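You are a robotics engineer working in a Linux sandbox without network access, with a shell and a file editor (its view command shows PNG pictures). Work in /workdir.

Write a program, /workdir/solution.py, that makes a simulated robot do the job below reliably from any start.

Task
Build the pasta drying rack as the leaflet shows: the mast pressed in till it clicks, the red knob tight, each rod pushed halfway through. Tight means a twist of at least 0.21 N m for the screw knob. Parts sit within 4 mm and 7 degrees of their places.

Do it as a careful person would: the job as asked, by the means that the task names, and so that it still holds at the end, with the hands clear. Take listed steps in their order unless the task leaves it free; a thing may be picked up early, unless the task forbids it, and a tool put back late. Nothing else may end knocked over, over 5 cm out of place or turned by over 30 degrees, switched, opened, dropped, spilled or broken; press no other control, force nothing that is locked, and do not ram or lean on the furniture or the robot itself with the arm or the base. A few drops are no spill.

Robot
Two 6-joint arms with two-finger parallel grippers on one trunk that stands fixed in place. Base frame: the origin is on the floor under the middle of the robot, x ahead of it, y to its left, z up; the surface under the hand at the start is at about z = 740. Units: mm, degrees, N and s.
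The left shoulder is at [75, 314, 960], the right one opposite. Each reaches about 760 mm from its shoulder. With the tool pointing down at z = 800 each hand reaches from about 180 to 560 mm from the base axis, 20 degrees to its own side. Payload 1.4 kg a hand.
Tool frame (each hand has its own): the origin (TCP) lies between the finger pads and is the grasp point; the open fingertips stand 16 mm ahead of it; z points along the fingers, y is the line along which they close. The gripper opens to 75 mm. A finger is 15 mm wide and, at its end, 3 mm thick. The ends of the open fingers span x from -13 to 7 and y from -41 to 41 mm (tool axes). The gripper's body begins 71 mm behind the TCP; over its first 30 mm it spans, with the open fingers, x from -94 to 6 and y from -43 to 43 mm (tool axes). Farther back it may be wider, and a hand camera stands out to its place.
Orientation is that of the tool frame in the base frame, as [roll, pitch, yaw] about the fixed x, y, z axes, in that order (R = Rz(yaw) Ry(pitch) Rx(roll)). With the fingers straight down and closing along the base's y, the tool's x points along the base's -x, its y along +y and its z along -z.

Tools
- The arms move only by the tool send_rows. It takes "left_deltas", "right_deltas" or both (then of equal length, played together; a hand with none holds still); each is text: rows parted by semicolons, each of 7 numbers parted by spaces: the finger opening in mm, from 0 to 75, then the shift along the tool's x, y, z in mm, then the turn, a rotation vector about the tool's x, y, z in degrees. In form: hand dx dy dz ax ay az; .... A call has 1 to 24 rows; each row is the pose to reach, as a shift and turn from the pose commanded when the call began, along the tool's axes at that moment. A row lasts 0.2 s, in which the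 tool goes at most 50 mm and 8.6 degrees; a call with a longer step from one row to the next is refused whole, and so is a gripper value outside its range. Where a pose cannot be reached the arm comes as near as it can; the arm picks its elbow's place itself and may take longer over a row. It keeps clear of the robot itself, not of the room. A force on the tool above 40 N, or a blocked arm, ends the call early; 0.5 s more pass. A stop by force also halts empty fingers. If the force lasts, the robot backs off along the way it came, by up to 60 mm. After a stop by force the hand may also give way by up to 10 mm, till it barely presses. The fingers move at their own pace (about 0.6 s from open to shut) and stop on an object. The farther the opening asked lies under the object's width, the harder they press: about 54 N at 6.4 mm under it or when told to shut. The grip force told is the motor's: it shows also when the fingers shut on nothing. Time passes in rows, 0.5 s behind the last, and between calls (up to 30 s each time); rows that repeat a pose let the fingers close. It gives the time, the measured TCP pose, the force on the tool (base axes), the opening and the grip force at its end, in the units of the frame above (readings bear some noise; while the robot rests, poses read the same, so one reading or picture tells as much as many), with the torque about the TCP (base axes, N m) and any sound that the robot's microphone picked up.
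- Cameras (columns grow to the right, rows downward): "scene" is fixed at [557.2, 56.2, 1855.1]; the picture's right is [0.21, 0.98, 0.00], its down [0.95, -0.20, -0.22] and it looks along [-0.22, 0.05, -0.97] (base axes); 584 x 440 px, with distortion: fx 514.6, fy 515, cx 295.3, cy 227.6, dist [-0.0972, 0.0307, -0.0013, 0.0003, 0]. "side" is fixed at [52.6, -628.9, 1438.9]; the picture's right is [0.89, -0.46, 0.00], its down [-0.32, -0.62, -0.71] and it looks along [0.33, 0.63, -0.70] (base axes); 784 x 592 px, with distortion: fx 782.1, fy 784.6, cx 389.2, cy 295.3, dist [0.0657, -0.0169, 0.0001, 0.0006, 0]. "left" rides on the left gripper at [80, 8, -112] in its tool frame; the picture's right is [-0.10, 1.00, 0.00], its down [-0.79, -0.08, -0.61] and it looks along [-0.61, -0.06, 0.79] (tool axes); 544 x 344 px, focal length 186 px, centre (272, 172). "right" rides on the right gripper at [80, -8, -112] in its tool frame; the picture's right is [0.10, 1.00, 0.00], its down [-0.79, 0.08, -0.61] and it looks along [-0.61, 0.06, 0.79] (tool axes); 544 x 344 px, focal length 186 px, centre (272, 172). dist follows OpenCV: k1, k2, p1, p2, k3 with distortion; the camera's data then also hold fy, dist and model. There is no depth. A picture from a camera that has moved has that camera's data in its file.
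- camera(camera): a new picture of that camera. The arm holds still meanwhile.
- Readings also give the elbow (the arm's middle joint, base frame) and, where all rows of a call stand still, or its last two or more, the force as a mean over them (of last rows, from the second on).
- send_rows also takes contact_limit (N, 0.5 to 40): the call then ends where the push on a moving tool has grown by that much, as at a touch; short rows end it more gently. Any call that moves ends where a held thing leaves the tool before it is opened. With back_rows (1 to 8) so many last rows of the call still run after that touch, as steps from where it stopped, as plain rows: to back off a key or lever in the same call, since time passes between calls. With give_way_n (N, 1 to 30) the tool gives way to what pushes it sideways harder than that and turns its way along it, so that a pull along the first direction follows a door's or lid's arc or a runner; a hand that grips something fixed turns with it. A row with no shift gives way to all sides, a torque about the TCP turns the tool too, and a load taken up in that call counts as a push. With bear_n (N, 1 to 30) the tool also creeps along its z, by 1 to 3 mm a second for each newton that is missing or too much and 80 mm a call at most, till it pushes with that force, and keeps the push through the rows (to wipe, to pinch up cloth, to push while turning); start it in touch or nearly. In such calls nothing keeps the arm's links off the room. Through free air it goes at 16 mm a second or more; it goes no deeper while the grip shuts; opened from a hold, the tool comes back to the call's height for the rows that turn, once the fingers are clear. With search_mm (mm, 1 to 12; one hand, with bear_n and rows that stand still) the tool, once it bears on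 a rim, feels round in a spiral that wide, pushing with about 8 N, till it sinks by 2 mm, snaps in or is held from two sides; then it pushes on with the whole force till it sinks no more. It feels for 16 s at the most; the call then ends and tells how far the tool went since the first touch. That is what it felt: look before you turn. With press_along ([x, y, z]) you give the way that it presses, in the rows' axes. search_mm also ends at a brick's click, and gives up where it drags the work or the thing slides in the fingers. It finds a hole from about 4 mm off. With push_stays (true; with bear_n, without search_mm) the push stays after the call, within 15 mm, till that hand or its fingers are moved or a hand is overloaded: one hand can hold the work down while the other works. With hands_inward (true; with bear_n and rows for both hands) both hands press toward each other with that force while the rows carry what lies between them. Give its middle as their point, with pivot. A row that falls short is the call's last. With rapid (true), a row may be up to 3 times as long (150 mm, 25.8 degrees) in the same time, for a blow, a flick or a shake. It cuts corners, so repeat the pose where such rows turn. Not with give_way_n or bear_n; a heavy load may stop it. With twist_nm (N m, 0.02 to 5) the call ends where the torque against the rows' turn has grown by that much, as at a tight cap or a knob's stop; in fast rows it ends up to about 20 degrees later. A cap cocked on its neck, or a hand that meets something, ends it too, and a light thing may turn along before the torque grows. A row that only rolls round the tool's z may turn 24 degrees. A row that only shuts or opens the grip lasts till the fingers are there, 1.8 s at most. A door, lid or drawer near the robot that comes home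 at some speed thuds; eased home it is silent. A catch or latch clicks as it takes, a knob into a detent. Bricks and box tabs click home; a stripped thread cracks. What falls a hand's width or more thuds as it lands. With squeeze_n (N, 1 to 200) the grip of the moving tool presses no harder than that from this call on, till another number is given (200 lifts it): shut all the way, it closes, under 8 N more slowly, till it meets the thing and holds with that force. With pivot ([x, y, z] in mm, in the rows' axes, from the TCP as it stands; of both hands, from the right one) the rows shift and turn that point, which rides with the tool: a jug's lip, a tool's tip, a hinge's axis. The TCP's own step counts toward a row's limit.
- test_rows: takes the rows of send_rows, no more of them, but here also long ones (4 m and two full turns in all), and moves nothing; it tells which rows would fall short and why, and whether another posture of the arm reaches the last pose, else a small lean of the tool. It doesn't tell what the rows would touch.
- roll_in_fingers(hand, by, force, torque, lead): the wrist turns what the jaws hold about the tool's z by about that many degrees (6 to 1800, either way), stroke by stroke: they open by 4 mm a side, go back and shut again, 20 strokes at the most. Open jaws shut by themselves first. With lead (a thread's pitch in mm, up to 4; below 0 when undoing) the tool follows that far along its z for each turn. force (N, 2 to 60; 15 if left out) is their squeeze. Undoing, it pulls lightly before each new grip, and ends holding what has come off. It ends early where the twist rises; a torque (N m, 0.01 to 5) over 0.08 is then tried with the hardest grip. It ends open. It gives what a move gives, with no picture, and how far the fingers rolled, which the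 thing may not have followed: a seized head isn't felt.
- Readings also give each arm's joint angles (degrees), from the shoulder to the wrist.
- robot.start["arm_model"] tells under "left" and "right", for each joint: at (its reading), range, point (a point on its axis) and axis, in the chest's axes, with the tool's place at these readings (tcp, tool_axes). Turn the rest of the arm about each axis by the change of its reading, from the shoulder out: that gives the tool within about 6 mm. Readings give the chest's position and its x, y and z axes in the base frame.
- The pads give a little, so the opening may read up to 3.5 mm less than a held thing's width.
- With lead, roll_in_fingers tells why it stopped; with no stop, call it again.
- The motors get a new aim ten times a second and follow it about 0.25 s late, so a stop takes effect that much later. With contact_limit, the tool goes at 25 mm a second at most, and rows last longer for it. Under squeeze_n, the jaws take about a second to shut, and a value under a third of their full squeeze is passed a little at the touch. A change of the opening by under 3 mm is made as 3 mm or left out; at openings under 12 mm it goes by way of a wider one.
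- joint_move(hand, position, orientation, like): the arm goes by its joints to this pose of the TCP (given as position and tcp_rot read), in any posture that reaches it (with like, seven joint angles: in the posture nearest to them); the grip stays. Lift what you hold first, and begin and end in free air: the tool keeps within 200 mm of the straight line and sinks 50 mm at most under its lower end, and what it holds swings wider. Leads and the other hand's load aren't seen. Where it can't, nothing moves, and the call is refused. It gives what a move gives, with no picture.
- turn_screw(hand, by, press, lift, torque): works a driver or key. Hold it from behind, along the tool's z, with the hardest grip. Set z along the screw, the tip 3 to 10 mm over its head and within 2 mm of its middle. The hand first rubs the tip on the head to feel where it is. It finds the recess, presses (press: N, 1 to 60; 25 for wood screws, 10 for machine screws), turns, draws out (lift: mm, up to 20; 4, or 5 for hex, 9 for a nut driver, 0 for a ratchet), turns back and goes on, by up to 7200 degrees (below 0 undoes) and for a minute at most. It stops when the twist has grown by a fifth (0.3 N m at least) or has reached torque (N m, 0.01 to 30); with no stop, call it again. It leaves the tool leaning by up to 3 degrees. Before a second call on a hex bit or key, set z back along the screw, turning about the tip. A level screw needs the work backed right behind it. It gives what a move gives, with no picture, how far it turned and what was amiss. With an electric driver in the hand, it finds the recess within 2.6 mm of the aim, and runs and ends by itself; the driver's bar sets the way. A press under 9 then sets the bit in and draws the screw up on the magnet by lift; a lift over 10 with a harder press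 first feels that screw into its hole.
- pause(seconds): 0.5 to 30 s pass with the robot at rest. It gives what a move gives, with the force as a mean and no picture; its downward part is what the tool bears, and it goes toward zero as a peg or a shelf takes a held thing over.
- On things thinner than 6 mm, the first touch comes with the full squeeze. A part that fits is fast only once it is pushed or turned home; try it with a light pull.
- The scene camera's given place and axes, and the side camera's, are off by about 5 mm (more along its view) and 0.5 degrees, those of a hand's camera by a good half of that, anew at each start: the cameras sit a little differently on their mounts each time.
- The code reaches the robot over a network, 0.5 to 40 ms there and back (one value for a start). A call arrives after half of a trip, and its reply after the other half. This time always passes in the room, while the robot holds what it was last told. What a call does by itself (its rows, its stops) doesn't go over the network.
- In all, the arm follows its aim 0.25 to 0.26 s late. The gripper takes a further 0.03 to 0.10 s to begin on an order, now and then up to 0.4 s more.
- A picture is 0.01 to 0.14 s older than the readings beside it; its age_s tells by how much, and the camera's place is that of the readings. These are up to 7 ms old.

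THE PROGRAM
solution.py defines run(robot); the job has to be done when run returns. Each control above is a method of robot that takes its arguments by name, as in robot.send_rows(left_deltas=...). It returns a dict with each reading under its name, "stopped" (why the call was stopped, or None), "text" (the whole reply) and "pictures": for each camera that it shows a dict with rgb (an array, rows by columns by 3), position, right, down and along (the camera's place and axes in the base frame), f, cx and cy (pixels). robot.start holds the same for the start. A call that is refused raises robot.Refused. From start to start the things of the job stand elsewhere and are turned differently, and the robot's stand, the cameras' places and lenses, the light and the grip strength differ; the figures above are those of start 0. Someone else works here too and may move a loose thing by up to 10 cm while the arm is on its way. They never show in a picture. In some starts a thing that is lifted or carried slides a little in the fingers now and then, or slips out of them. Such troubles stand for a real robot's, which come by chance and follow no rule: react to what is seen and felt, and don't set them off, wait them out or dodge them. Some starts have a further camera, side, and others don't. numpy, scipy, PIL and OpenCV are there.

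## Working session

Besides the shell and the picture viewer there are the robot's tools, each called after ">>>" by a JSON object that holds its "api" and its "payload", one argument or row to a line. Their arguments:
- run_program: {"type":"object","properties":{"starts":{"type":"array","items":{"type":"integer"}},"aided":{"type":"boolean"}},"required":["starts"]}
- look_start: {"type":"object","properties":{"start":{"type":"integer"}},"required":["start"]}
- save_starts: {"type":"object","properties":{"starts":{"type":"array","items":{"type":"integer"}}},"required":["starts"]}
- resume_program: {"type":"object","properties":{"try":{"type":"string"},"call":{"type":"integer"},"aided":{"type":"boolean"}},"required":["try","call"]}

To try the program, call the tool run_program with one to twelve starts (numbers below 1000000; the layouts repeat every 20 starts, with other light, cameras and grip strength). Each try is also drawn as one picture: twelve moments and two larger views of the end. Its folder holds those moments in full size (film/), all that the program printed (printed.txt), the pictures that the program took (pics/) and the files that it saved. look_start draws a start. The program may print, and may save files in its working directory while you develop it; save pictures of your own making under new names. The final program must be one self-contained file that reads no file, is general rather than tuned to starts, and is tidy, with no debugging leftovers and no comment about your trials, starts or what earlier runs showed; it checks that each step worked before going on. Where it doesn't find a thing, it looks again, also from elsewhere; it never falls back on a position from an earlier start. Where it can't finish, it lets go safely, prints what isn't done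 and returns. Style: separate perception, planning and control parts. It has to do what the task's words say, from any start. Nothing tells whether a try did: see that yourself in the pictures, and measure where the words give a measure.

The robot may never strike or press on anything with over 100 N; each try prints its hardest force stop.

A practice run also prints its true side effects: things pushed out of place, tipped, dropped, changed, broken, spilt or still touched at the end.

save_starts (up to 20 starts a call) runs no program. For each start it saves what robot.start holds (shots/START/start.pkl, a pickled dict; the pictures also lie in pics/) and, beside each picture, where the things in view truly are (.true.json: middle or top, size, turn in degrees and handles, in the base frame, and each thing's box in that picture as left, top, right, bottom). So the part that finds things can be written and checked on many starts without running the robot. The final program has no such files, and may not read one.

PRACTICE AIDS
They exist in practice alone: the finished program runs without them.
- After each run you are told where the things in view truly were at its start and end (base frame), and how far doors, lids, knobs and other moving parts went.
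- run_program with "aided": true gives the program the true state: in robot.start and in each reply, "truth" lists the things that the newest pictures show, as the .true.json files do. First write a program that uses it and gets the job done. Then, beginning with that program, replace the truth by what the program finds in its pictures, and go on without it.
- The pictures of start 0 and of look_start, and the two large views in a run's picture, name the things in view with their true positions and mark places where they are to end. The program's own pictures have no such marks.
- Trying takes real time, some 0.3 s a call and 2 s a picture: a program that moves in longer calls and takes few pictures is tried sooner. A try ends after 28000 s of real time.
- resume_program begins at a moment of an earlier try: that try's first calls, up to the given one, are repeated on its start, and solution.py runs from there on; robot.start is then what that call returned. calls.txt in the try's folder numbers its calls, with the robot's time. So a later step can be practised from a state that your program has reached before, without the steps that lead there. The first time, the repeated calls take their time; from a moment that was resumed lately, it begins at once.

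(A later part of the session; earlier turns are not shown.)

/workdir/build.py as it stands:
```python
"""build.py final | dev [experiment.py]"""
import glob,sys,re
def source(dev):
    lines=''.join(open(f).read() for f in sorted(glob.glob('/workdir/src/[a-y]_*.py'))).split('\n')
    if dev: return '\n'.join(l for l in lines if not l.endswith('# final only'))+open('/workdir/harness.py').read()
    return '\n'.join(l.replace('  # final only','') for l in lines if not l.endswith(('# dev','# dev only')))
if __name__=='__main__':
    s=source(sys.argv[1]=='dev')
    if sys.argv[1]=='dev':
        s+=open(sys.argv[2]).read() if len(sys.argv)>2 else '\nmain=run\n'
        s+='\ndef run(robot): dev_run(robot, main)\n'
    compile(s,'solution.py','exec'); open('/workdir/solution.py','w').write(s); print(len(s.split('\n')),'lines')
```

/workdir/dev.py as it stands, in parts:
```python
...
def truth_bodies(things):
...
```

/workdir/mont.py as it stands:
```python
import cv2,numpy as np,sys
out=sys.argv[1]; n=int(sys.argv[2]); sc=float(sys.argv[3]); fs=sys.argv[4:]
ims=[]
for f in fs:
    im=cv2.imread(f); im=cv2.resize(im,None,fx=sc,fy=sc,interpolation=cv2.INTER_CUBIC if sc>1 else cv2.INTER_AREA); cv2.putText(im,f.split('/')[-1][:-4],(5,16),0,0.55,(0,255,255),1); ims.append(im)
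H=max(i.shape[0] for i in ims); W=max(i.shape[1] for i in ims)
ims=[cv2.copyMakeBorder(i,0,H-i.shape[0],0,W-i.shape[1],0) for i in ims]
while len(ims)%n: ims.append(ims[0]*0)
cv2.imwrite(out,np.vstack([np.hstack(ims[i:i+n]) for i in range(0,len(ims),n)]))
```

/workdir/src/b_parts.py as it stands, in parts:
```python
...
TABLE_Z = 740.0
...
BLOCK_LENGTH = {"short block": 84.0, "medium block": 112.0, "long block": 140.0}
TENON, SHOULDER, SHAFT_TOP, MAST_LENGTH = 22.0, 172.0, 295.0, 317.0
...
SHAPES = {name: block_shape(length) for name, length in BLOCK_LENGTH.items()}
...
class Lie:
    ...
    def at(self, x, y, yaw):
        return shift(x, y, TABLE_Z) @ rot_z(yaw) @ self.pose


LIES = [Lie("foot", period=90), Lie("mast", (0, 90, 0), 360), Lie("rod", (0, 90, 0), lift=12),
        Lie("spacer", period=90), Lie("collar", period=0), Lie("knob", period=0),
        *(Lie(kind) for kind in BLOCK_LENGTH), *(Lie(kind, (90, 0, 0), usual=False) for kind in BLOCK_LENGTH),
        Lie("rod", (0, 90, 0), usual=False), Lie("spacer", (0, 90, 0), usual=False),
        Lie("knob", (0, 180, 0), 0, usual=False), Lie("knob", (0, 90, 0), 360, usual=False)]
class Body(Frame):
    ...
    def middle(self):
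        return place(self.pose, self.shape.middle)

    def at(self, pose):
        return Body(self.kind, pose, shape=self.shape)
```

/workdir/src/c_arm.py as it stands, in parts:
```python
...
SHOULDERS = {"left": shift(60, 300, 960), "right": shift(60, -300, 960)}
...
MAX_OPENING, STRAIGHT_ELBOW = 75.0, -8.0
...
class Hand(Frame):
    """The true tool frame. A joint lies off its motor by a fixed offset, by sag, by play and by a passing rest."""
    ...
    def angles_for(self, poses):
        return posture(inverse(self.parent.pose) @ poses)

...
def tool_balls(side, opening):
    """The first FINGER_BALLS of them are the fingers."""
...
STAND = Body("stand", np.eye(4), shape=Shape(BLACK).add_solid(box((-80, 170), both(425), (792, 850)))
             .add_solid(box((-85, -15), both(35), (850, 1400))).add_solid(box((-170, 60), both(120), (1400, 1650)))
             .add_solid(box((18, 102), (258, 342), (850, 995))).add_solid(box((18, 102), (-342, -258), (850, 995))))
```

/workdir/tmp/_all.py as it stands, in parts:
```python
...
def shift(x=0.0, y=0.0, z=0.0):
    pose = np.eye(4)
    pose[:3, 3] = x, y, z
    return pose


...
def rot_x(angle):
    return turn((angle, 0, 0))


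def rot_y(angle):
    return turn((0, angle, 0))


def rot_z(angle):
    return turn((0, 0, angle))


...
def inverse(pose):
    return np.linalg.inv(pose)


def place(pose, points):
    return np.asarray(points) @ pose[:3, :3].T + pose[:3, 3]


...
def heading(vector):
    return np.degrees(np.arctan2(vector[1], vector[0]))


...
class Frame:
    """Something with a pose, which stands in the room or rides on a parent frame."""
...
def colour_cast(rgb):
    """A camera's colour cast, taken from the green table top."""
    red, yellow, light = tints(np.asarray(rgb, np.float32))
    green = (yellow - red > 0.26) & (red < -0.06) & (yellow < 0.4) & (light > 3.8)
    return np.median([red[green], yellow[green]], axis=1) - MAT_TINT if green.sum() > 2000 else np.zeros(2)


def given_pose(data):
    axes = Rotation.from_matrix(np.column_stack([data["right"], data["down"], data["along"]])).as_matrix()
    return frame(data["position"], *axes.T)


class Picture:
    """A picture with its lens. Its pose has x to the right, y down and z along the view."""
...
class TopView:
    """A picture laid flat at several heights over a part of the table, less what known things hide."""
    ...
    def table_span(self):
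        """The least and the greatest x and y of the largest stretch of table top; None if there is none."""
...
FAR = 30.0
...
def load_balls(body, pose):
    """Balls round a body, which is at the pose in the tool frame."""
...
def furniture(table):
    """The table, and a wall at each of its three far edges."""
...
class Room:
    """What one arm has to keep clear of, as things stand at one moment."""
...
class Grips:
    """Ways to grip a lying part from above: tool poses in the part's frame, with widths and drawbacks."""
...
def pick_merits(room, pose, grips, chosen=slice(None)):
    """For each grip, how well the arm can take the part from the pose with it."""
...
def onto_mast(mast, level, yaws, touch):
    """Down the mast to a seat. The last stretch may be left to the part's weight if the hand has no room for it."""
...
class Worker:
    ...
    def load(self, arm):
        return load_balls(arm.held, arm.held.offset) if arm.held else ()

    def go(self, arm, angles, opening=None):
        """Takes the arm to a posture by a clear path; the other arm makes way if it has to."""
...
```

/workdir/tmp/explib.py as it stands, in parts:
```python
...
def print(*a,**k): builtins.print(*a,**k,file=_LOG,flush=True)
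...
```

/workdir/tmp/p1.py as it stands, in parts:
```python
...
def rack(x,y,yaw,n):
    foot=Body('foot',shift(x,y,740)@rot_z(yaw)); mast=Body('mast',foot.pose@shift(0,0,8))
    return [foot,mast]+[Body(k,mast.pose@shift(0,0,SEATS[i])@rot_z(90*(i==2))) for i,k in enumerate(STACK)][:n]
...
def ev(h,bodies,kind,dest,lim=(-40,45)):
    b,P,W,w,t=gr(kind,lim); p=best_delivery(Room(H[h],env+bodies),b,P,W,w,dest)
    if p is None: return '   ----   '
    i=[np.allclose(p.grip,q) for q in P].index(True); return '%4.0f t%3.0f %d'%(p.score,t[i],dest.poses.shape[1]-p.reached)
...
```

```bash
cd /workdir
cat tmp/p1.py; cat tmp/dims.py; python3 mont.py tmp/a.png 2 0.62 runs/010_start0/fit/0056_left.jpg runs/010_start0/fit/0057_right.jpg runs/010_start8/fit/0042_left.jpg runs/010_start8/fit/0043_right.jpg
```

```text
from dev import *
import time
# how good is each step for a rack at (x,y,yaw), any grip assumed pickable
H={h:Hand(h) for h in ('left','right')}
def rack(x,y,yaw,n):
    foot=Body('foot',shift(x,y,740)@rot_z(yaw)); mast=Body('mast',foot.pose@shift(0,0,8))
    return [foot,mast]+[Body(k,mast.pose@shift(0,0,SEATS[i])@rot_z(90*(i==2))) for i,k in enumerate(STACK)][:n]
def gr(kind,lim=(-40,45)):
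    b=Body(kind,[l for l in LIES if l.kind==kind][0].at(400,0,0)); g=Grips(b); t=np.degrees(np.arctan2(-(b.pose@g.poses)[:,2,0],-(b.pose@g.poses)[:,2,2])); k=(t>=lim[0])&(t<=lim[1]+.1)
    if kind in('collar','knob','spacer'): k&=np.arange(len(k))<len(k)/(4 if kind=='spacer' else 24)
    return b,g.poses[k],g.widths[k],-g.drawbacks[k],t[k]
env=furniture([(150,-600),(900,600)])+[STAND]
def ev(h,bodies,kind,dest,lim=(-40,45)):
    b,P,W,w,t=gr(kind,lim); p=best_delivery(Room(H[h],env+bodies),b,P,W,w,dest)
    if p is None: return '   ----   '
    i=[np.allclose(p.grip,q) for q in P].index(True); return '%4.0f t%3.0f %d'%(p.score,t[i],dest.poses.shape[1]-p.reached)
for x,y in ((290,50),(340,0),(400,0),(450,0),(500,0),(550,0),(400,-100),(400,80)):
  for yaw in (0,22,45,67):
    t0=time.time(); R=rack(x,y,yaw,7); out=[ev('left',R[:1],'mast',into_socket(R[0]))]
    for lv in (0,1,2,4,5):
        out.append(ev('left',R[:2+lv],STACK[lv],onto_mast(R[1],lv,{0:(0,180),2:(90,270),4:(0,180),1:range(0,360,90),5:range(0,360,15)}[lv],R)))
    out.append('|'); rods=[]
    for lv in (0,2,4):
        for end in (1,-1):
            hole=rod_hole(R[2+lv],end); out.append(ev('right',R+rods,'rod',through_hole([hole],R+rods))); rods.append(Body('rod',hole@shift(0,0,-130)))
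    print(x,y,'%2d'%yaw,*out,'%.1fs'%(time.time()-t0))
from dev import *
def dim_fields(e):
    L=e.local; kind=np.array([b.kind for b in e.bodies])[e.owner]; F={}
    sxy=np.sign(L)*[1,1,0]; rad=unit(L*[1,1,0]); z=L[:,2]; m=kind=='mast'; w=np.abs(L[:,:2]).max(1); st=e.material==STEEL
    big=(np.abs(L)>(w[:,None]-1.6))*sxy
    F['thick half']=big*(m&(w>12.3))[:,None]
    F['shaft half']=big*(m&~st&(w<12.3)&(z>100))[:,None]
    F['tenon half']=big*(m&(w<12.3)&(z<100))[:,None]
    F['stud r']=rad*st[:,None]
    F['TENON']=EZ*(m&(w>12.3)&(z<TENON+1.5))[:,None]
    F['SHOULDER']=EZ*(m&(w>12.3)&(z>SHOULDER-1.5))[:,None]
    F['SHAFT_TOP']=EZ*(m&~st&(z>SHAFT_TOP-1.5))[:,None]
    F['stud top']=EZ*(st&(z>MAST_LENGTH-1.2))[:,None]
    bl=np.char.endswith(kind,'block'); sq=e.inner&(w<12)
    F['block hole']=big*(bl&sq)[:,None]; F['spacer hole']=big*((kind=='spacer')&e.inner)[:,None]; F['socket']=big*((kind=='foot')&e.inner)[:,None]
    half=np.array([BLOCK_LENGTH.get(k,0)/2 for k in kind]); rh=bl&e.inner&~sq
    c=np.column_stack([np.sign(L[:,0])*(half-ROD_HOLE_INSET),L[:,1],np.full(len(L),12)])
    F['rodhole r']=unit(L-c)*rh[:,None]; F['rodhole out']=sxy*[1,0,0]*rh[:,None]; F['rodhole z']=EZ*rh[:,None]
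    F['block half w']=sxy*[0,1,0]*(bl&(np.abs(L[:,1])>16.5))[:,None]
    F['spacer half']=big*((kind=='spacer')&~e.inner)[:,None]
    F['collar r']=rad*((kind=='collar')&~e.inner)[:,None]; F['collar hole']=rad*((kind=='collar')&e.inner)[:,None]
    k=kind=='knob'; r=np.hypot(L[:,0],L[:,1])
    F['knob r']=rad*(k&(r>15))[:,None]; F['knob r2']=rad*(k&(r<15)&(z>15))[:,None]; F['knob neck']=rad*(k&(r<13)&(z<15))[:,None]; F['knob low']=EZ*(k&(r>15)&(z<8))[:,None]; F['knob step']=EZ*(k&(r>15)&(z>19.8))[:,None]; F['knob top']=EZ*(k&(z>25))[:,None]
    F['rod r']=rad*(kind=='rod')[:,None]
    F['foot half']=big*((kind=='foot')&~e.inner)[:,None]
    return F
def dims(f):
    names=None; A=[];b=[];W=[]
    n=6*len(f.nodes)
    for e in f.edges:
        gaps,trust,slopes,points=e.misses(1.0); F=dim_fields(e); names=list(F)
        R=np.array([x.pose[:3,:3] for x in e.bodies])[e.owner]; sl=np.einsum('ni,nij->nj',slopes,R)
        rows=np.zeros((len(e),n))
        for k,node in enumerate(f.nodes):
            sign=np.array([x in node.members for x in e.bodies],float)[e.owner]-(e.picture in node.members)
            rows[:,6*k:6*k+6]=np.hstack([slopes,cross(np.radians(points-node.pose[:3,3]),slopes)])*sign[:,None]
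        p=e.picture; li=lookup(p.light,(e.pixels-2*e.normal)[:,None])[:,0]-lookup(p.light,(e.pixels+2*e.normal)[:,None])[:,0]
        A.append(np.column_stack([rows]+[(F[k]*sl).sum(1) for k in names]+[e.outline*1.0,np.clip(li,-1,1)*e.outline])); b.append(-gaps); W.append(trust/0.5**2)
    names+=['bias px','bias per log contrast']
    A=np.vstack(A);b=np.concatenate(b);W=np.concatenate(W); M=A.T*W@A; g=A.T@(W*b)
    for k,node in enumerate(f.nodes):
        s=slice(6*k,6*k+6); M[s,s]+=node.information; g[s]+=node.information@difference(node.mean,node.pose)
    M[n:,n:]+=np.eye(len(names))*0.1
    C=np.linalg.inv(M); x=C@g
    print('; '.join('%s %+.2f(%.2f)'%(k,v,s) for k,v,s in zip(names,x[n:],np.sqrt(np.diag(C))[n:])))
    print('rms',np.sqrt((W*(A@x-b)**2).sum()/W.sum()))
if __name__=='__main__':
    st,log=walk('003_start0')
    B=truth_bodies(json.load(open('shots/0/pics/000_scene.true.json'))['things']); B=[b for b in B if not(b.kind=='spacer' and b.middle[0]>500)]
    cast={c:colour_cast(p['rgb']) for c,p in st['pictures'].items()}
    g=Shape(BLACK); g.solids=[box((-94,6),(-75,75),(-140,-60))]+[Solid([(7,s*37,16),(-8,s*37,16),(7,s*41,16),(-8,s*41,16),(6,s*37,-71),(-75,s*37,-71),(6,s*70,-71),(-75,s*70,-71)]) for s in(1,-1)]
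    P=[];f=Fit([],B); rec=[]
    for h,o,Tt in pickle.load(open('tmp/fit003.pkl','rb')):
        T=read_pose(o,h); p=Picture(h,o['pictures'][h],cast[h]); p.pose=Tt@inverse(T)@p.pose; gb=Body('hand',Tt,g); p.screens=[gb]
        if np.allclose(T,Tt): continue
        f.pictures.append(p); rec.append((h,o,f.free([p,gb],Tt,[8,8,8,3,3,3])))
    for b in B: f.free([b],shift(*b.middle),[.3 if b.kind!='mast' else 3,.3,.05,.05,.05,.3])
    f.solve((4,3,2.5)); dims(f)
    pickle.dump([(h,o,n.pose,f.covariance(n)) for h,o,n in rec],open('tmp/fit003b.pkl','wb'))
    print([b.middle for b in B if b.kind=='mast'])
    ims=[]
    for i,kind,pt,r in ((11,'mast',(0,0,15),30),(10,'mast',(0,0,172),30),(9,'mast',(0,0,295),40),(7,'mast',(0,0,295),40),(12,'mast',(0,0,295),30),(12,'mast',(0,0,172),40),(13,'knob',(0,0,13),28),(6,'knob',(0,0,13),25),(9,'knob',(0,0,13),25),(4,'mast',(0,0,295),30),(5,'mast',(0,0,295),30),(8,'collar',(0,0,4),30)):
        p=f.pictures[i+1 if i<1 else i]; b=[b for b in B if b.kind==kind][0]
        best=p
        u=p.project(place(b.pose,[pt]))[0][0]
        im=overlay(p,B,6); im=cv2.copyMakeBorder(im,r*6,r*6,r*6,r*6,0); x,y=(u*6).astype(int)
        if 0<x<544*6 and 0<y<344*6: ims.append(cv2.resize(im[y:y+12*r,x:x+12*r],(400,400)))
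    grid(ims,4)
```

View /workdir/tmp/a.png

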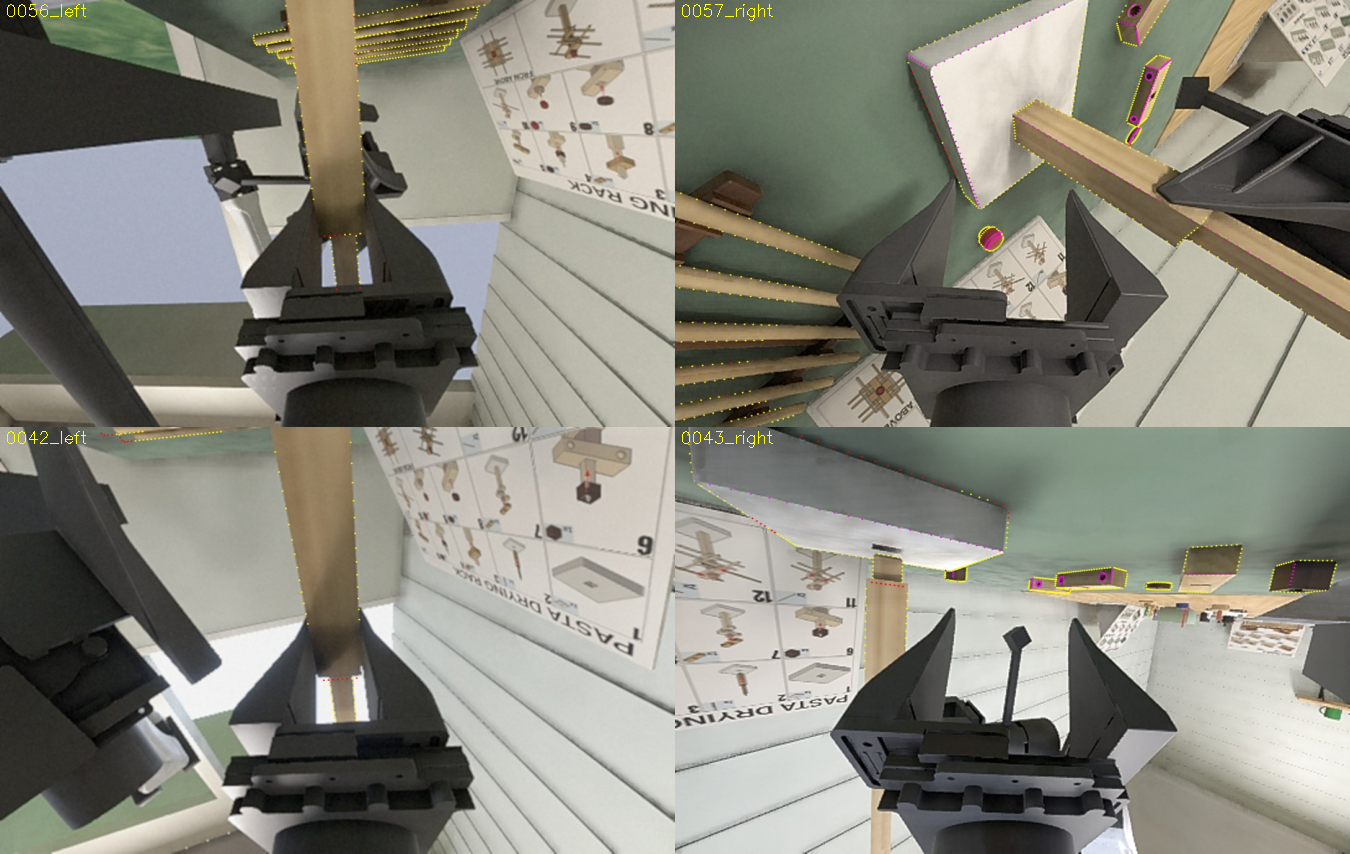

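```bash
cd /workdir; sed -i 's/^for x,y in .*/for x,y in ((280,0),(330,-50),(330,0),(330,60),(380,-50),(380,0),(380,60),(430,0),(430,60)):/; s/for yaw in (0,22,45,67):/for yaw in (-15,0,15,45,75,90,105):/' tmp/p1.py; time ./py tmp/p1.py
```

```text
280 0 -15   -0 t-35 0   -4 t 45 0   -9 t 45 2   -7 t 45 1   -3 t 45 0   -9 t 45 0 |   -3 t 35 0  -10 t 29 0   -3 t  5 0   -0 t  5 0   -0 t 45 0   -1 t 40 0 2.9s
280 0  0   -0 t-35 0  -12 t-35 1   -9 t 45 2   -3 t 45 0   -5 t 45 0  -10 t 45 0 |   -4 t 35 0   -3 t 22 0  -13 t  5 0   -0 t 15 0   -1 t 40 0   -1 t 22 0 2.9s
280 0 15   -0 t-35 0    ----      -9 t 45 2   -2 t 45 0    ----     -10 t 45 0 |   -2 t-35 0   -2 t-35 0    ----      -1 t 22 0   -1 t-35 0   -1 t 22 0 2.8s
280 0 45   -0 t-35 0    ----      -9 t 45 2   -2 t 45 0    ----     -10 t 45 0 |   -2 t-25 0   -1 t-25 0   -8 t 35 0   -3 t 35 0   -0 t-15 0   -0 t -5 0 2.7s
280 0 75   -0 t-35 0  -11 t 45 0   -9 t 45 2   -3 t 45 0   -4 t 45 0  -10 t 45 0 |   -3 t  5 0   -1 t  5 0   -1 t 29 0   -4 t 40 0   -1 t  5 0   -0 t  5 0 2.3s
280 0 90   -0 t-35 0   -4 t 45 0   -9 t 45 2   -9 t 45 1   -3 t 45 0   -9 t 45 0 |   -2 t  5 0   -1 t  5 0   -1 t 29 0   -6 t-35 0   -1 t  5 0   -1 t 22 0 2.4s
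280 0 105   -0 t-35 0   -3 t 45 0   -9 t 45 2    ----      -2 t 45 0   -9 t 45 0 |   -4 t 15 0   -1 t 22 0   -1 t 22 0   -2 t-35 0  -14 t 15 0   -1 t 22 0 3.2s
330 -50 -15   -0 t-35 0   -4 t 45 0   -9 t 45 2  -15 t 45 1   -3 t 45 0   -9 t 45 0 |   -3 t 35 0   -2 t 29 0   -3 t  5 0   -0 t 15 0   -0 t 40 0   -1 t 29 0 2.4s
330 -50  0   -0 t-35 0  -15 t-35 1   -9 t 45 2   -3 t 45 0  -13 t 45 0  -10 t 45 0 |   -2 t-35 0   -1 t 22 0  -16 t  5 0   -1 t 22 0   -1 t-35 0   -1 t 22 0 2.4s
330 -50 15   -0 t-35 0    ----      -9 t 45 2   -2 t 45 0    ----     -10 t 45 0 |   -2 t-25 0   -1 t  5 0   -7 t 35 0   -1 t 29 0   -0 t-35 0   -0 t 15 0 2.1s
330 -50 45   -0 t-35 0    ----      -9 t 45 2   -2 t 45 0    ----     -10 t 45 0 |   -2 t -5 0   -1 t-15 0   -5 t 40 0   -5 t 40 0   -0 t -5 0   -0 t -5 0 3.1s
330 -50 75   -0 t-35 0  -16 t-35 1   -9 t 45 2   -2 t 45 0  -14 t 45 0  -10 t 45 0 |   -3 t  5 0   -1 t  5 0   -1 t 29 0   -8 t 35 0   -1 t  5 0   -0 t 15 0 2.3s
330 -50 90   -0 t-35 0   -4 t 45 0   -9 t 45 2  -15 t 45 1   -3 t 45 0   -9 t 45 0 |   -4 t 15 0   -1 t 22 0   -1 t 22 0   -2 t-35 0   -3 t 22 0   -1 t 22 0 2.6s
330 -50 105   -0 t-35 0   -3 t 45 0   -9 t 45 2    ----      -2 t 45 0   -9 t 45 0 |   -4 t 35 0   -2 t 29 0   -0 t  5 0   -2 t-15 0   -0 t 40 0   -1 t 29 0 1.9s
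330 0 -15   -0 t-35 0   -4 t 45 0   -9 t 45 2  -15 t 45 1   -3 t 45 0   -9 t 45 0 |   -2 t 40 0   -2 t 29 0  -15 t 15 0   -0 t 15 0   -0 t 45 0   -0 t 40 0 2.2s
330 0  0   -0 t-35 0   -7 t 45 0  -10 t 45 2   -3 t 45 0   -4 t 45 0  -10 t 45 0 |   -3 t 35 0   -2 t 29 0  -13 t  5 0   -1 t 22 0   -1 t 40 0   -0 t 35 0 2.2s
330 0 15   -0 t-35 0    ----      -9 t 45 2   -2 t 45 0  -27 t-35 0  -10 t 45 0 |   -2 t-35 0   -1 t 22 0   -5 t 40 0   -1 t 29 0   -1 t-35 0   -1 t 22 0 1.9s
330 0 45   -0 t-35 0    ----      -9 t 45 2   -2 t 45 0    ----     -10 t 45 0 |   -3 t-35 0   -1 t-25 0   -5 t 40 0   -2 t 29 0   -0 t -5 0   -0 t -5 0 2.2s
330 0 75   -0 t-35 0  -15 t-35 1   -9 t 45 2   -2 t 45 0   -9 t 45 0  -10 t 45 0 |   -2 t  5 0   -1 t  5 0   -1 t 29 0   -3 t 45 0   -1 t  5 0   -0 t  5 0 1.9s
330 0 90   -0 t-35 0   -5 t 45 0  -10 t 45 2   -6 t 45 1   -3 t 45 0   -9 t 45 0 |   -3 t  5 0   -1 t 22 0   -1 t 29 0   -4 t-35 0   -7 t -5 0   -1 t 22 0 2.7s
330 0 105   -0 t-35 0   -3 t 45 0   -9 t 45 2    ----      -2 t 45 0   -9 t 45 0 |   -4 t 40 0   -2 t 29 0   -1 t 22 0   -2 t-25 0   -1 t 40 0   -0 t 40 0 2.0s
330 60 -15   -0 t-35 0   -4 t 45 0   -9 t 45 2  -20 t 45 3   -2 t 45 0   -9 t 45 0 |   -2 t 45 0   -2 t 40 0  -13 t -5 0   -0 t  5 0   -0 t 45 0   -0 t 45 0 2.2s
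330 60  0   -0 t-35 0   -5 t 45 0  -10 t 45 2   -6 t 45 1   -3 t 45 0   -9 t 45 0 |   -3 t 35 0   -2 t 35 0    ----      -1 t 22 0   -0 t 40 0   -0 t 45 0 2.6s
330 60 15   -0 t-35 0  -13 t-35 1   -9 t 45 2   -2 t 45 0   -6 t 45 0  -10 t 45 0 |   -2 t-35 0   -2 t-35 0    ----      -1 t 29 0   -1 t-35 0   -1 t 22 0 2.9s
330 60 45   -0 t-35 0    ----      -9 t 45 2   -2 t 45 0    ----     -10 t 45 0 |   -3 t-35 0   -1 t-15 0   -3 t 45 0   -1 t 29 0   -0 t-15 0   -0 t-15 0 2.0s
330 60 75   -0 t-35 0    ----      -9 t 45 2   -2 t 45 0  -11 t 45 0  -10 t 45 0 |   -2 t  5 0   -1 t  5 0   -1 t 29 0   -2 t 45 0   -1 t  5 0   -0 t  5 0 2.1s
330 60 90   -0 t-35 0   -8 t 45 0  -10 t 45 2   -4 t 45 0   -4 t 45 0  -10 t 45 0 |   -4 t 15 0   -1 t 15 0   -1 t 29 0   -3 t 40 0   -5 t  5 0   -1 t 22 0 3.3s
330 60 105   -0 t-35 0   -4 t 45 0   -9 t 45 2  -11 t 45 1   -3 t 45 0   -9 t 45 0 |  -14 t 15 0   -1 t 22 0   -1 t 22 0   -3 t-35 0   -5 t-15 0   -0 t 45 0 3.6s
380 -50 -15   -0 t-35 0   -4 t 45 0   -9 t 45 2    ----      -3 t 45 0   -9 t 45 0 |   -3 t 40 0   -1 t 15 0  -12 t  5 0   -1 t 22 0   -0 t 40 0   -0 t 45 0 2.3s
380 -50  0   -0 t-35 0  -13 t 45 0  -12 t 45 2   -4 t 45 0  -12 t-35 0  -10 t 45 0 |   -2 t-35 0   -1 t  5 0  -13 t 35 0   -1 t 29 0   -1 t-35 0   -1 t 22 0 2.5s
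380 -50 15   -0 t-35 0    ----      -9 t 45 2   -2 t 45 0    ----     -10 t 45 0 |   -2 t-25 0   -1 t  5 0   -3 t 45 0   -1 t 29 0   -0 t-35 0   -0 t  5 0 1.9s
380 -50 45   -0 t-35 0    ----      -9 t 45 2   -2 t 45 0    ----     -10 t 45 0 |   -3 t  5 0   -1 t-25 0   -2 t 22 0   -3 t 45 0   -0 t -5 0   -0 t -5 0 2.2s
380 -50 75   -0 t-35 0    ----      -9 t 45 2   -2 t 45 0    ----     -10 t 45 0 |   -2 t  5 0   -1 t  5 0   -1 t 29 0   -4 t 40 0   -2 t-15 0   -1 t 22 0 2.5s
380 -50 90   -0 t-35 0   -6 t 45 0  -12 t 45 2  -12 t 45 0   -5 t 45 0  -10 t 45 0 |   -4 t 15 0   -1 t 22 0   -1 t 15 0   -2 t-35 0   -2 t-25 0   -1 t 29 0 2.6s
380 -50 105   -0 t-35 0   -4 t 45 0   -9 t 45 2    ----      -2 t 45 0   -9 t 45 0 |   -3 t 35 0   -2 t 29 0   -0 t  5 0   -2 t-15 0   -0 t 45 0   -0 t 40 0 2.0s
380 0 -15   -0 t-35 0   -3 t 45 0   -9 t 45 2    ----      -2 t 45 0   -9 t 45 0 |   -2 t 40 0   -2 t 29 0    ----      -1 t 15 0   -0 t 45 0   -0 t 45 0 2.1s
380 0  0   -0 t-35 0   -5 t 45 0  -10 t 45 2   -7 t 45 0   -4 t 45 0  -10 t 45 0 |   -3 t-35 0   -1 t 22 0    ----      -1 t 29 0   -1 t 40 0   -0 t 35 0 2.5s
380 0 15   -0 t-35 0    ----      -9 t 45 2   -2 t 45 0    ----     -10 t 45 0 |   -2 t-35 0   -1 t 15 0   -3 t 45 0   -1 t 29 0   -1 t-35 0   -1 t 15 0 2.1s
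380 0 45   -0 t-35 0    ----      -9 t 45 2   -2 t 45 0    ----     -10 t 45 0 |   -3 t-35 0   -1 t -5 0   -1 t 35 0   -1 t 45 0   -0 t-15 0   -0 t -5 0 1.7s
380 0 75   -0 t-35 0    ----      -9 t 45 2   -2 t 45 0    ----     -10 t 45 0 |   -2 t  5 0   -1 t  5 0   -1 t 29 0   -3 t 45 0   -1 t-15 0   -1 t 22 0 2.5s
380 0 90   -0 t-35 0   -7 t 45 0  -10 t 45 2   -4 t 45 0   -5 t 45 0  -10 t 45 0 |  -14 t  5 0   -1 t 22 0   -0 t 35 0   -3 t-35 0   -3 t 29 0   -0 t 40 0 3.0s
380 0 105   -0 t-35 0   -4 t 45 0   -9 t 45 2    ----      -2 t 45 0   -9 t 45 0 |   -3 t 35 0   -2 t 29 0   -1 t 22 0   -2 t-25 0   -0 t 40 0   -0 t 40 0 1.8s
380 60 -15   -0 t-35 0   -3 t 45 0   -9 t 45 2    ----      -2 t 45 0   -9 t 45 0 |   -2 t 45 0   -2 t 45 0  -13 t  5 0   -1 t 15 0   -0 t 45 0   -0 t 45 0 2.1s
380 60  0   -0 t-35 0   -4 t 45 0   -9 t 45 2   -9 t 45 1   -3 t 45 0   -9 t 45 0 |   -3 t 35 0   -2 t 29 0   -7 t -5 0   -1 t 22 0   -0 t 45 0   -0 t 45 0 2.5s
380 60 15   -0 t-35 0  -12 t 45 0   -9 t 45 2   -3 t 45 0   -5 t 45 0  -10 t 45 0 |   -2 t-35 0   -2 t 29 0  -12 t 45 0   -1 t 29 0   -1 t-35 0   -1 t 15 0 2.7s
380 60 45   -0 t-35 0    ----      -9 t 45 2   -2 t 45 0    ----     -10 t 45 0 |   -3 t-35 0   -1 t  5 0   -1 t 45 0   -1 t 35 0   -0 t-15 0   -0 t -5 0 1.5s
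380 60 75   -0 t-35 0    ----      -9 t 45 2   -2 t 45 0    ----     -10 t 45 0 |  -11 t-35 0   -1 t  5 0   -1 t 29 0   -2 t 45 0   -1 t-15 0   -1 t 22 0 2.1s
380 60 90   -0 t-35 0  -12 t-35 1   -9 t 45 2   -2 t 45 0   -6 t 45 0  -10 t 45 0 |   -5 t 29 0   -1 t 22 0   -1 t 29 0   -3 t 40 0   -1 t 45 0   -1 t 15 0 2.6s
380 60 105   -0 t-35 0   -4 t 45 0   -9 t 45 2   -8 t 45 1   -3 t 45 0   -9 t 45 0 |   -4 t 35 0   -2 t 29 0   -1 t 22 0   -2 t-35 0   -1 t 35 0   -0 t 45 0 2.5s
430 0 -15   -0 t-35 0   -3 t 45 0   -9 t 45 2    ----      -2 t 45 0   -9 t 45 0 |   -2 t 45 0   -2 t 29 0   -3 t-15 0   -0 t  5 0   -0 t 45 0   -0 t 45 0 2.2s
430 0  0   -0 t-35 0   -5 t 45 0  -10 t 45 2  -20 t-35 1   -4 t 45 0  -10 t 45 0 |   -2 t-35 0   -1 t 22 0  -11 t 35 0   -1 t 29 0   -1 t 40 0   -1 t 29 0 2.5s
430 0 15   -0 t-35 0    ----     -10 t 45 2   -2 t 45 0    ----     -10 t 45 0 |   -2 t-35 0   -0 t  5 0   -2 t 45 0   -1 t 29 0   -0 t-35 0   -1 t 15 0 2.0s
430 0 45   -0 t-35 0    ----      -9 t 45 2   -2 t 45 0    ----     -10 t 45 0 |   -3 t  5 0   -0 t -5 0   -1 t 35 0   -1 t 45 0   -0 t-15 0   -0 t -5 0 1.5s
430 0 75   -0 t-35 0    ----      -9 t 45 2   -2 t 45 0    ----     -10 t 45 0 |   -3 t-35 0   -1 t 15 0   -1 t 29 0   -2 t 45 0   -1 t-35 0   -1 t 15 0 2.3s
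430 0 90   -0 t-35 0  -20 t-35 1  -10 t 45 2   -3 t 45 0  -22 t-35 0  -10 t 45 0 |   -4 t 29 0   -1 t 15 0   -1 t 29 0   -3 t-35 0   -0 t 40 0   -0 t 45 0 2.1s
430 0 105   -0 t-35 0   -4 t 45 0  -10 t 45 2    ----      -3 t 45 0   -9 t 45 0 |   -2 t 45 0   -2 t 40 0   -1 t 22 0   -4 t-35 0   -0 t 45 0   -0 t 45 0 2.0s
430 60 -15   -0 t-35 0   -3 t 45 0   -9 t 45 2    ----      -2 t 45 0   -9 t 45 0 |   -2 t 45 0   -2 t 45 0   -3 t-15 0   -1 t 15 0   -0 t 45 0   -0 t 45 0 2.2s
430 60  0   -0 t-35 0   -4 t 45 0   -9 t 45 2    ----      -3 t 45 0   -9 t 45 0 |   -2 t 40 0   -1 t 45 0   -3 t 45 0   -1 t 29 0   -0 t 40 0   -0 t 40 0 1.9s
430 60 15   -0 t-35 0   -8 t 45 0  -10 t 45 2   -3 t 45 0   -6 t 45 0  -10 t 45 0 |   -2 t-35 0   -1 t 15 0   -4 t 40 0   -1 t 29 0   -1 t-35 0   -1 t 15 0 2.3s
430 60 45   -0 t-35 0    ----      -9 t 45 2   -2 t 45 0    ----     -10 t 45 0 |   -2 t -5 0   -1 t-15 0   -1 t 35 0   -1 t 35 0   -0 t -5 0   -0 t -5 0 1.5s
430 60 75   -0 t-35 0    ----      -9 t 45 2   -2 t 45 0    ----     -10 t 45 0 |   -2 t -5 0   -1 t  5 0   -1 t 29 0   -2 t 45 0   -1 t-35 0   -1 t 15 0 2.1s
430 60 90   -0 t-35 0    ----      -9 t 45 2   -2 t 45 0    ----     -10 t 45 0 |   -3 t 45 0   -1 t 45 0   -1 t 29 0   -3 t 45 0   -0 t 40 0   -0 t 45 0 1.8s
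430 60 105   -0 t-35 0   -5 t 45 0  -10 t 45 2   -8 t 45 1   -4 t 45 0  -10 t 45 0 |   -3 t 40 0   -2 t 45 0   -1 t 15 0   -2 t-35 0   -0 t 45 0   -0 t 45 0 2.3s
real	2m27.841s
user	2m21.875s
sys	0m5.398s
```

```bash
cd /workdir; cat > tmp/p2.py <<'E'
exec(open('/workdir/tmp/p1.py').read().split('for x,y in')[0])
for x,y in ((300,-20),(300,40),(300,100),(350,-20),(350,40),(350,100),(400,-20),(400,40),(400,100),(300,160),(370,160)):
  rad=heading((x-60,y-300)); row=[]
  for off in (0,30,38,45,52,60):
    R=rack(x,y,rad+off,7); R2=rack(x,y,rad+off-90,7)
    row.append('%d: S%s M%s'%(off,ev('left',R[:2],'short block',onto_mast(R[1],0,(0,180),R),(-40,50))[:10],ev('left',R[:4],'medium block',onto_mast(R[1],2,(90,270),R),(-40,50))[:10]))
  print(x,y,'%4d'%rad,*row)
E
time ./py tmp/p2.py
```

```text
300 -20  -53 0: S  -3 t 50  M   ----    30: S  -3 t 50  M -13 t 50  38: S  -3 t 50  M  -6 t 50  45: S  -4 t 50  M  -3 t 50  52: S  -7 t 50  M  -2 t 50  60: S -21 t 50  M  -2 t 50 
300 40  -47 0: S  -3 t 50  M   ----    30: S  -3 t 50  M -11 t 50  38: S  -3 t 50  M  -6 t 50  45: S  -4 t 50  M  -4 t 50  52: S  -8 t 50  M  -2 t 50  60: S -19 t-35  M  -2 t 50 
300 100  -39 0: S  -3 t 50  M   ----    30: S  -3 t 50  M -13 t 50  38: S  -4 t 50  M  -7 t 50  45: S  -6 t 50  M  -5 t 50  52: S -11 t 50  M  -4 t 50  60: S -24 t 50  M  -2 t 50 
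350 -20  -47 0: S  -3 t 50  M   ----    30: S  -3 t 50  M -19 t 50  38: S  -3 t 50  M  -6 t 50  45: S  -3 t 50  M  -3 t 50  52: S  -7 t 50  M  -2 t 50  60: S -31 t 50  M  -2 t 50 
350 40  -41 0: S  -3 t 50  M   ----    30: S  -3 t 50  M -12 t 50  38: S  -3 t 50  M  -6 t 50  45: S  -4 t 50  M  -4 t 50  52: S  -7 t 50  M  -2 t 50  60: S -20 t 50  M  -2 t 50 
350 100  -34 0: S  -3 t 50  M   ----    30: S  -3 t 50  M -11 t 50  38: S  -3 t 50  M  -6 t 50  45: S  -4 t 50  M  -4 t 50  52: S  -8 t 50  M  -2 t 50  60: S -19 t-35  M  -2 t 50 
400 -20  -43 0: S  -3 t 50  M   ----    30: S  -3 t 50  M   ----    38: S  -3 t 50  M  -9 t 50  45: S  -4 t 50  M  -3 t 50  52: S -10 t 50  M  -2 t 50  60: S   ----    M  -2 t 50 
400 40  -37 0: S  -3 t 50  M   ----    30: S  -3 t 50  M -18 t 50  38: S  -3 t 50  M  -6 t 50  45: S  -3 t 50  M  -3 t 50  52: S  -7 t 50  M  -2 t 50  60: S -29 t 50  M  -2 t 50 
400 100  -30 0: S  -3 t 50  M   ----    30: S  -3 t 50  M -13 t 50  38: S  -3 t 50  M  -6 t 50  45: S  -4 t 50  M  -3 t 50  52: S  -7 t 50  M  -2 t 50  60: S -21 t 50  M  -2 t 50 
300 160  -30 0: S  -3 t 50  M   ----    30: S  -3 t 50  M -15 t 50  38: S  -5 t 50  M  -9 t 50  45: S  -8 t 50  M  -6 t 50  52: S -14 t 50  M  -5 t 50  60: S -30 t 50  M  -3 t 50 
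370 160  -24 0: S  -3 t 50  M   ----    30: S  -3 t 50  M -12 t 50  38: S  -3 t 50  M  -6 t 50  45: S  -4 t 50  M  -4 t 50  52: S  -9 t 50  M  -3 t 50  60: S -20 t-35  M  -2 t 50 
real	0m9.900s
user	0m9.364s
sys	0m0.370s
```

```bash
cd /workdir; cat > tmp/p3.py <<'E'
from dev import *
H={h:Hand(h) for h in ('left','right')}
for s in range(20):
    T={}
    for f in glob.glob(f'shots/{s}/pics/*.true.json'):
        for t in json.load(open(f))['things']: T[(t['name'],tuple(np.round(t['centre'])))]=t
    B=truth_bodies(T.values()); st=pickle.load(open(f'shots/{s}/start.pkl','rb'))
    d=st['pictures']['scene']; pic=Picture(Frame(given_pose(d)),d,colour_cast(d['rgb'])); span=TopView(pic,[]).table_span()
    env=furniture(span)+[STAND]; row=[]
    for b in B:
        if b.kind=='rod rest': continue
        if b.kind=='foot': f=b; continue
        g=Grips(b); m=[pick_merits(Room(H[h],env+[x for x in B if x is not b]),b.pose,g).max() for h in H]
        if b.kind=='knob': kn=(b.middle[:2].round(),np.round(m))
        if max(m)<-8: row.append('%s(%d,%d) r%d %d/%d'%(b.kind[:5],*b.middle[:2],np.hypot(b.middle[0]-60,abs(b.middle[1])-300),*m))
    print(s,len(B),'front',int(span[0,0]),'foot',f.middle[:2].round(),'knob',*kn,'rods y<',int(max(place(b.pose,b.shape.corners)[:,1].max() for b in B if b.kind.startswith('rod'))),*row)
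E
time ./py tmp/p3.py
```

```text
0 15 front 159 foot [339.00 57.00] knob [505.00 -12.00] [-0.00 -0.00] rods y< -112
1 15 front 153 foot [286.00 -90.00] knob [490.00 -34.00] [-0.00 -0.00] rods y< -220 short(210,246) r159 -99/-99 rod(303,-445) r282 -99/-12
2 15 front 147 foot [421.00 -57.00] knob [284.00 -158.00] [-99.00 -99.00] rods y< -219 rod(375,-229) r322 -99/-99 rod(376,-265) r317 -99/-99 rod(377,-301) r317 -99/-99 rod(378,-337) r320 -99/-99 rod(379,-373) r327 -99/-99 rod(380,-409) r338 -99/-99 mast(386,86) r389 -99/-99 knob(284,-158) r265 -99/-99
3 15 front 249 foot [559.00 -19.00] knob [389.00 -7.00] [-0.00 -0.00] rods y< -170
4 15 front 252 foot [421.00 24.00] knob [297.00 271.00] [-0.00 -0.00] rods y< -106
5 15 front 291 foot [499.00 -106.00] knob [695.00 -159.00] [-99.00 -0.00] rods y< -258 space(746,84) r719 -99/-99
6 15 front 294 foot [583.00 -31.00] knob [417.00 -19.00] [-0.00 -0.00] rods y< -217
7 15 front 174 foot [381.00 -48.00] knob [221.00 -27.00] [-0.00 -0.00] rods y< -225
8 15 front 135 foot [447.00 33.00] knob [278.00 -10.00] [-0.00 -0.00] rods y< -76
9 15 front 300 foot [488.00 -90.00] knob [532.00 51.00] [-1.00 -1.00] rods y< -251
10 15 front 198 foot [470.00 76.00] knob [541.00 -64.00] [-0.00 -0.00] rods y< -125
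11 15 front 303 foot [598.00 -76.00] knob [416.00 -75.00] [-0.00 -0.00] rods y< -218 mediu(697,266) r637 -99/-99
12 15 front 300 foot [531.00 -51.00] knob [405.00 -47.00] [-0.00 -0.00] rods y< -163
13 15 front 171 foot [375.00 -97.00] knob [245.00 -177.00] [-2.00 -0.00] rods y< -237
14 15 front 150 foot [364.00 63.00] knob [194.00 -6.00] [-2.00 -2.00] rods y< -78
15 15 front 246 foot [539.00 -101.00] knob [397.00 -164.00] [-0.00 -0.00] rods y< -237
16 15 front 315 foot [477.00 -34.00] knob [630.00 21.00] [-1.00 -1.00] rods y< -186
17 15 front 162 foot [356.00 77.00] knob [496.00 125.00] [-0.00 -0.00] rods y< -47
18 15 front 195 foot [464.00 -103.00] knob [351.00 -248.00] [-0.00 -0.00] rods y< -349
19 15 front 162 foot [472.00 31.00] knob [241.00 -64.00] [-0.00 -0.00] rods y< -121
real	0m19.468s
user	0m18.075s
sys	0m0.457s
```

```bash
cd /workdir; cat > src/g_grasps.py <<'E'


# =====================================================================================
# Planning: grips, and where a gripped part can be taken
# =====================================================================================

HOVER = 45.0
TILTS = np.array([-35, -25, -15, -5, 5, 15, 22, 29, 35, 40, 45, 50, 55])
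HOPELESS = -50


def tool_axes(azimuth, tilt):
    """The tool pointing down, then leaning by tilt so that it points toward the azimuth."""
    return rot_z(azimuth) @ rot_y(180 - tilt)


def bearing(side, point):
    """The direction from a shoulder to a point."""
    return heading(point[:2] - SHOULDERS[side][:2, 3])


def stations(body):
    """Where a lying part may be gripped: (way along it from its middle, drawback)."""
    upright = abs(body.pose[2, 2]) > 0.7
    if body.kind == "mast":
        return [(z - MAST_LENGTH / 2, abs(z - 140) / 25) for z in (45, 75, 105, 130, 150)]
    if body.kind == "rod":
        return [(s * sign, drawback) for s, drawback in ((0, 0), (45, 1), (56, 0), (105, 2), (116, 4)) for sign in (1, -1)][1:]
    if body.kind in BLOCK_LENGTH:
        end = BLOCK_LENGTH[body.kind] / 2
        return [(s * sign, s / 30) for s in sorted({0, 16, 26, 34, end - 8}) for sign in ((1, -1) if s else (1,))]
    return [(0, 0)] if upright or body.kind == "spacer" else [(1, 0)]


class Grips(collections.namedtuple("Grips", "poses widths worths")):
    """Tool poses in a part's frame, with the part's width between the fingers and what each grip is worth."""

    def only(self, chosen):
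        return Grips(*(column[chosen] for column in self))

    def rated(self, merits):
        return Grips(self.poses, self.widths, self.worths + merits).only(self.worths + merits > HOPELESS)


def grips_from_above(body):
    """Ways to grip a lying part."""
    pose, size = body.pose, body.shape.size
    corners, upright = place(pose, body.shape.corners), abs(pose[2, 2]) > 0.7
    along = pose[:3, 0 if upright or body.kind in BLOCK_LENGTH else 2]
    step = 180 if not upright or body.kind in BLOCK_LENGTH else 90 if body.kind == "spacer" else 15
    top = corners[:, 2].max() - TABLE_Z
    depth = {"rod": max(top - 15, 1.5), "collar": 1.3, "knob": 7.0}.get(body.kind, 3.5)
    rows = []
    for azimuth, (way, drawback), tilt in itertools.product(heading(along) + np.arange(0, 360, step), stations(body), TILTS):
        axes = tool_axes(azimuth, tilt)
        corner = np.clip(tilt / 4 - 1.5, -9, 6)
        sunk = -min(place(axes, [(6 - corner, 0, 0), (-9 - corner, 0, 0)])[:, 2])
        for height in (depth, top - 10) if tilt >= 50 and top - 10 > depth + 4 else (depth,):
            tip = np.r_[(body.middle + way * along)[:2], TABLE_Z + height + sunk]
            width = size[np.abs(axes[:3, 1] @ pose[:3, :3]).argmax()]
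            rows.append((shift(*tip) @ axes @ shift(-corner, 0, -16), width, -drawback - 4 * (height > depth)))
    tools, widths, worths = map(np.array, zip(*rows))
    return Grips(inverse(pose) @ tools, widths, worths)


def open_width(width):
    return min(MAX_OPENING, width + (22 if width > 20 else 13))


class Destination:
    """Where a part is to go: for each variant, the poses that it passes, from hovering to seated.

    It has to be carried through the least of them; it may meet what is in touch.
    """

    def __init__(self, poses, touch=(), least=None, worths=None):
        self.poses, self.touch = np.asarray(poses), list(touch)
        self.least = self.poses.shape[1] if least is None else least
        self.worths = np.zeros(len(self.poses)) if worths is None else np.asarray(worths)


Plan = collections.namedtuple("Plan", "score side grip width variant reached")


def best_of(plans):
    return max(filter(None, plans), default=None, key=lambda plan: plan.score)


def merit(leeway, clearance):
    """What the room left to the joints (degrees) and round the arm (mm) is worth."""
    worth = -20 * np.exp(-leeway / 6) - 16 * np.exp(-np.clip(clearance, 0, None) / 5)
    return np.where((leeway > 1.5) & (clearance > 0), worth, 2 * HOPELESS)


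def merits_along(room, tools, opening):
    """For each row of tool poses, how well the empty hand can go through them."""
    angles = room.hand.angles_for(tools)
    leeway, clearance = room.hand.leeway(angles).min(1), np.full(len(tools), -1.0)
    if (leeway > 1.5).any():
        clearance[leeway > 1.5] = room.clearance(angles[leeway > 1.5], opening, floor=False).reshape(-1, tools.shape[1]).min(1)
    return merit(leeway, clearance)


def pick_merits(room, tools, widths):
    """For each tool pose, how well the arm can come down to it and lift a part."""
    merits, widths = np.zeros(len(tools)), np.broadcast_to(widths, len(tools))
    for width in np.unique(widths):
        mine = tools[widths == width]
        merits[widths == width] = merits_along(room, np.stack([mine, shift(0, 0, HOVER) @ mine], 1), open_width(width))
    return merits


def best_delivery(room, body, grips, destination, batches=12):
    """The best pair of a grip and a variant of the destination. None if none will do."""
    hand, least = room.hand, destination.least
    angles = hand.angles_for(destination.poses[None] @ grips.poses[:, None, None]).reshape(-1, destination.poses.shape[1], 6)
    grip_of, variant_of = np.divmod(np.arange(len(angles)), len(destination.poses))
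    leeway = np.minimum.accumulate(hand.leeway(angles), axis=1)
    worths = grips.worths[grip_of] + destination.worths[variant_of]
    hopes = merit(leeway[:, least - 1], FAR) + worths
    order = np.argsort(-hopes)
    best = Plan(1.8 * HOPELESS, *[None] * 5)
    for batch in np.split(order[:100 * batches], range(100, min(len(order), 100 * batches), 100)):
        batch = batch[hopes[batch] > best.score + 0.5]
        if not len(batch):
            break
        clearance = room.clearance(angles[batch, least - 1], grips.widths[grip_of[batch]].max() + 4, floor=False)
        bounds = merit(leeway[batch, least - 1], clearance) + worths[batch]
        for k, bound in sorted(zip(batch, bounds), key=lambda pair: -pair[1])[:25]:
            if bound > best.score + 0.5:
                grip, width = grips.poses[grip_of[k]], grips.widths[grip_of[k]]
                clearance = room.clearance(angles[k], width + 4, load_balls(body, inverse(grip)), destination.touch, False)
                merits = merit(leeway[k], np.minimum.accumulate(clearance))[least - 1:]
                merits = merits - 3.0 * np.arange(len(merits))[::-1] + worths[k]
                if merits.max() > best.score:
                    best = Plan(merits.max(), hand.side, grip, width, variant_of[k], least + merits.argmax())
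    return best if best.side else None


def best_plan(rooms, body, destination):
    """The best way, with either arm, to take a lying part to the destination in one go."""
    grips = grips_from_above(body)
    return best_of(best_delivery(room.without([body]), body, grips.rated(pick_merits(room, body.pose @ grips.poses, grips.widths)),
                                 destination) for room in rooms)


def free_spots(table, radius, bodies, spacing=35):
    """Places on the table where a part that reaches this far from its middle is clear of the bodies."""
    low, high = np.maximum(table[0] + radius + 25, (230, -520)), np.minimum(table[1] - radius - 25, (650, 520))
    spots = np.stack(np.meshgrid(*(np.arange(a, b, spacing) for a, b in zip(low, high)), TABLE_Z + 8), -1).reshape(-1, 3)
    gaps = np.min([solid.clearance(place(inverse(body.pose), spots)) for body in bodies for solid in body.shape.solids], 0)
    return spots[gaps > min(radius, 45) + 18]


def staging(rooms, body, destination, table, keep_clear=()):
    """Places on the table for a part to wait: worth the more, the better it can be taken on to the destination from there."""
    lie = next(lie for lie in LIES if lie.kind == body.kind and lie.lift == 0)
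    sample = body.at(lie.at(0, 0, 0))
    grips = grips_from_above(sample)
    rooms = [room.without([body], keep_clear) for room in rooms]
    spots = free_spots(table, lie.size[0] / 2, [b for b in rooms[0].bodies if b.kind not in ("table", "walls")])
    tools = sample.pose @ grips.poses
    lens_heights = (tools @ tool_balls("left", 0)[-1] * (0, 0, 0, 0) if False else tools @ np.r_[tool_balls("left", 0)[-1, :3], 1])[:, 2]
    grips = grips.rated(merit(90, lens_heights - TABLE_Z - 19))
    poses, worths = [], []
    for room in rooms:
        plan = best_delivery(room, body, grips, destination) if destination else None
        grip, width = plan[2:4] if plan else (grips.poses[np.argmin(np.abs((sample.pose @ grips.poses)[:, 2, 0] + 0.3) - grips.worths)],
                                             grips.widths[0])
        azimuth = heading(-(sample.pose @ grip)[:3, 0])
        options = np.array([lie.at(*spot[:2], bearing(room.hand.side, spot) + off - azimuth) for spot in spots for off in (-35, 0, 35)])
        merits = pick_merits(room, options @ grip, width) + (plan.score if plan else -25)
        poses.append(options[merits > HOPELESS])
        worths.append(merits[merits > HOPELESS])
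    poses, worths = np.concatenate(poses), np.concatenate(worths)
    return poses, worths


def flipped(kind):
    """The part upside down in the same room."""
    return shift(0, 0, SHAPES[kind].size[2]) @ rot_x(180)
E
```

```text
(no output)
```

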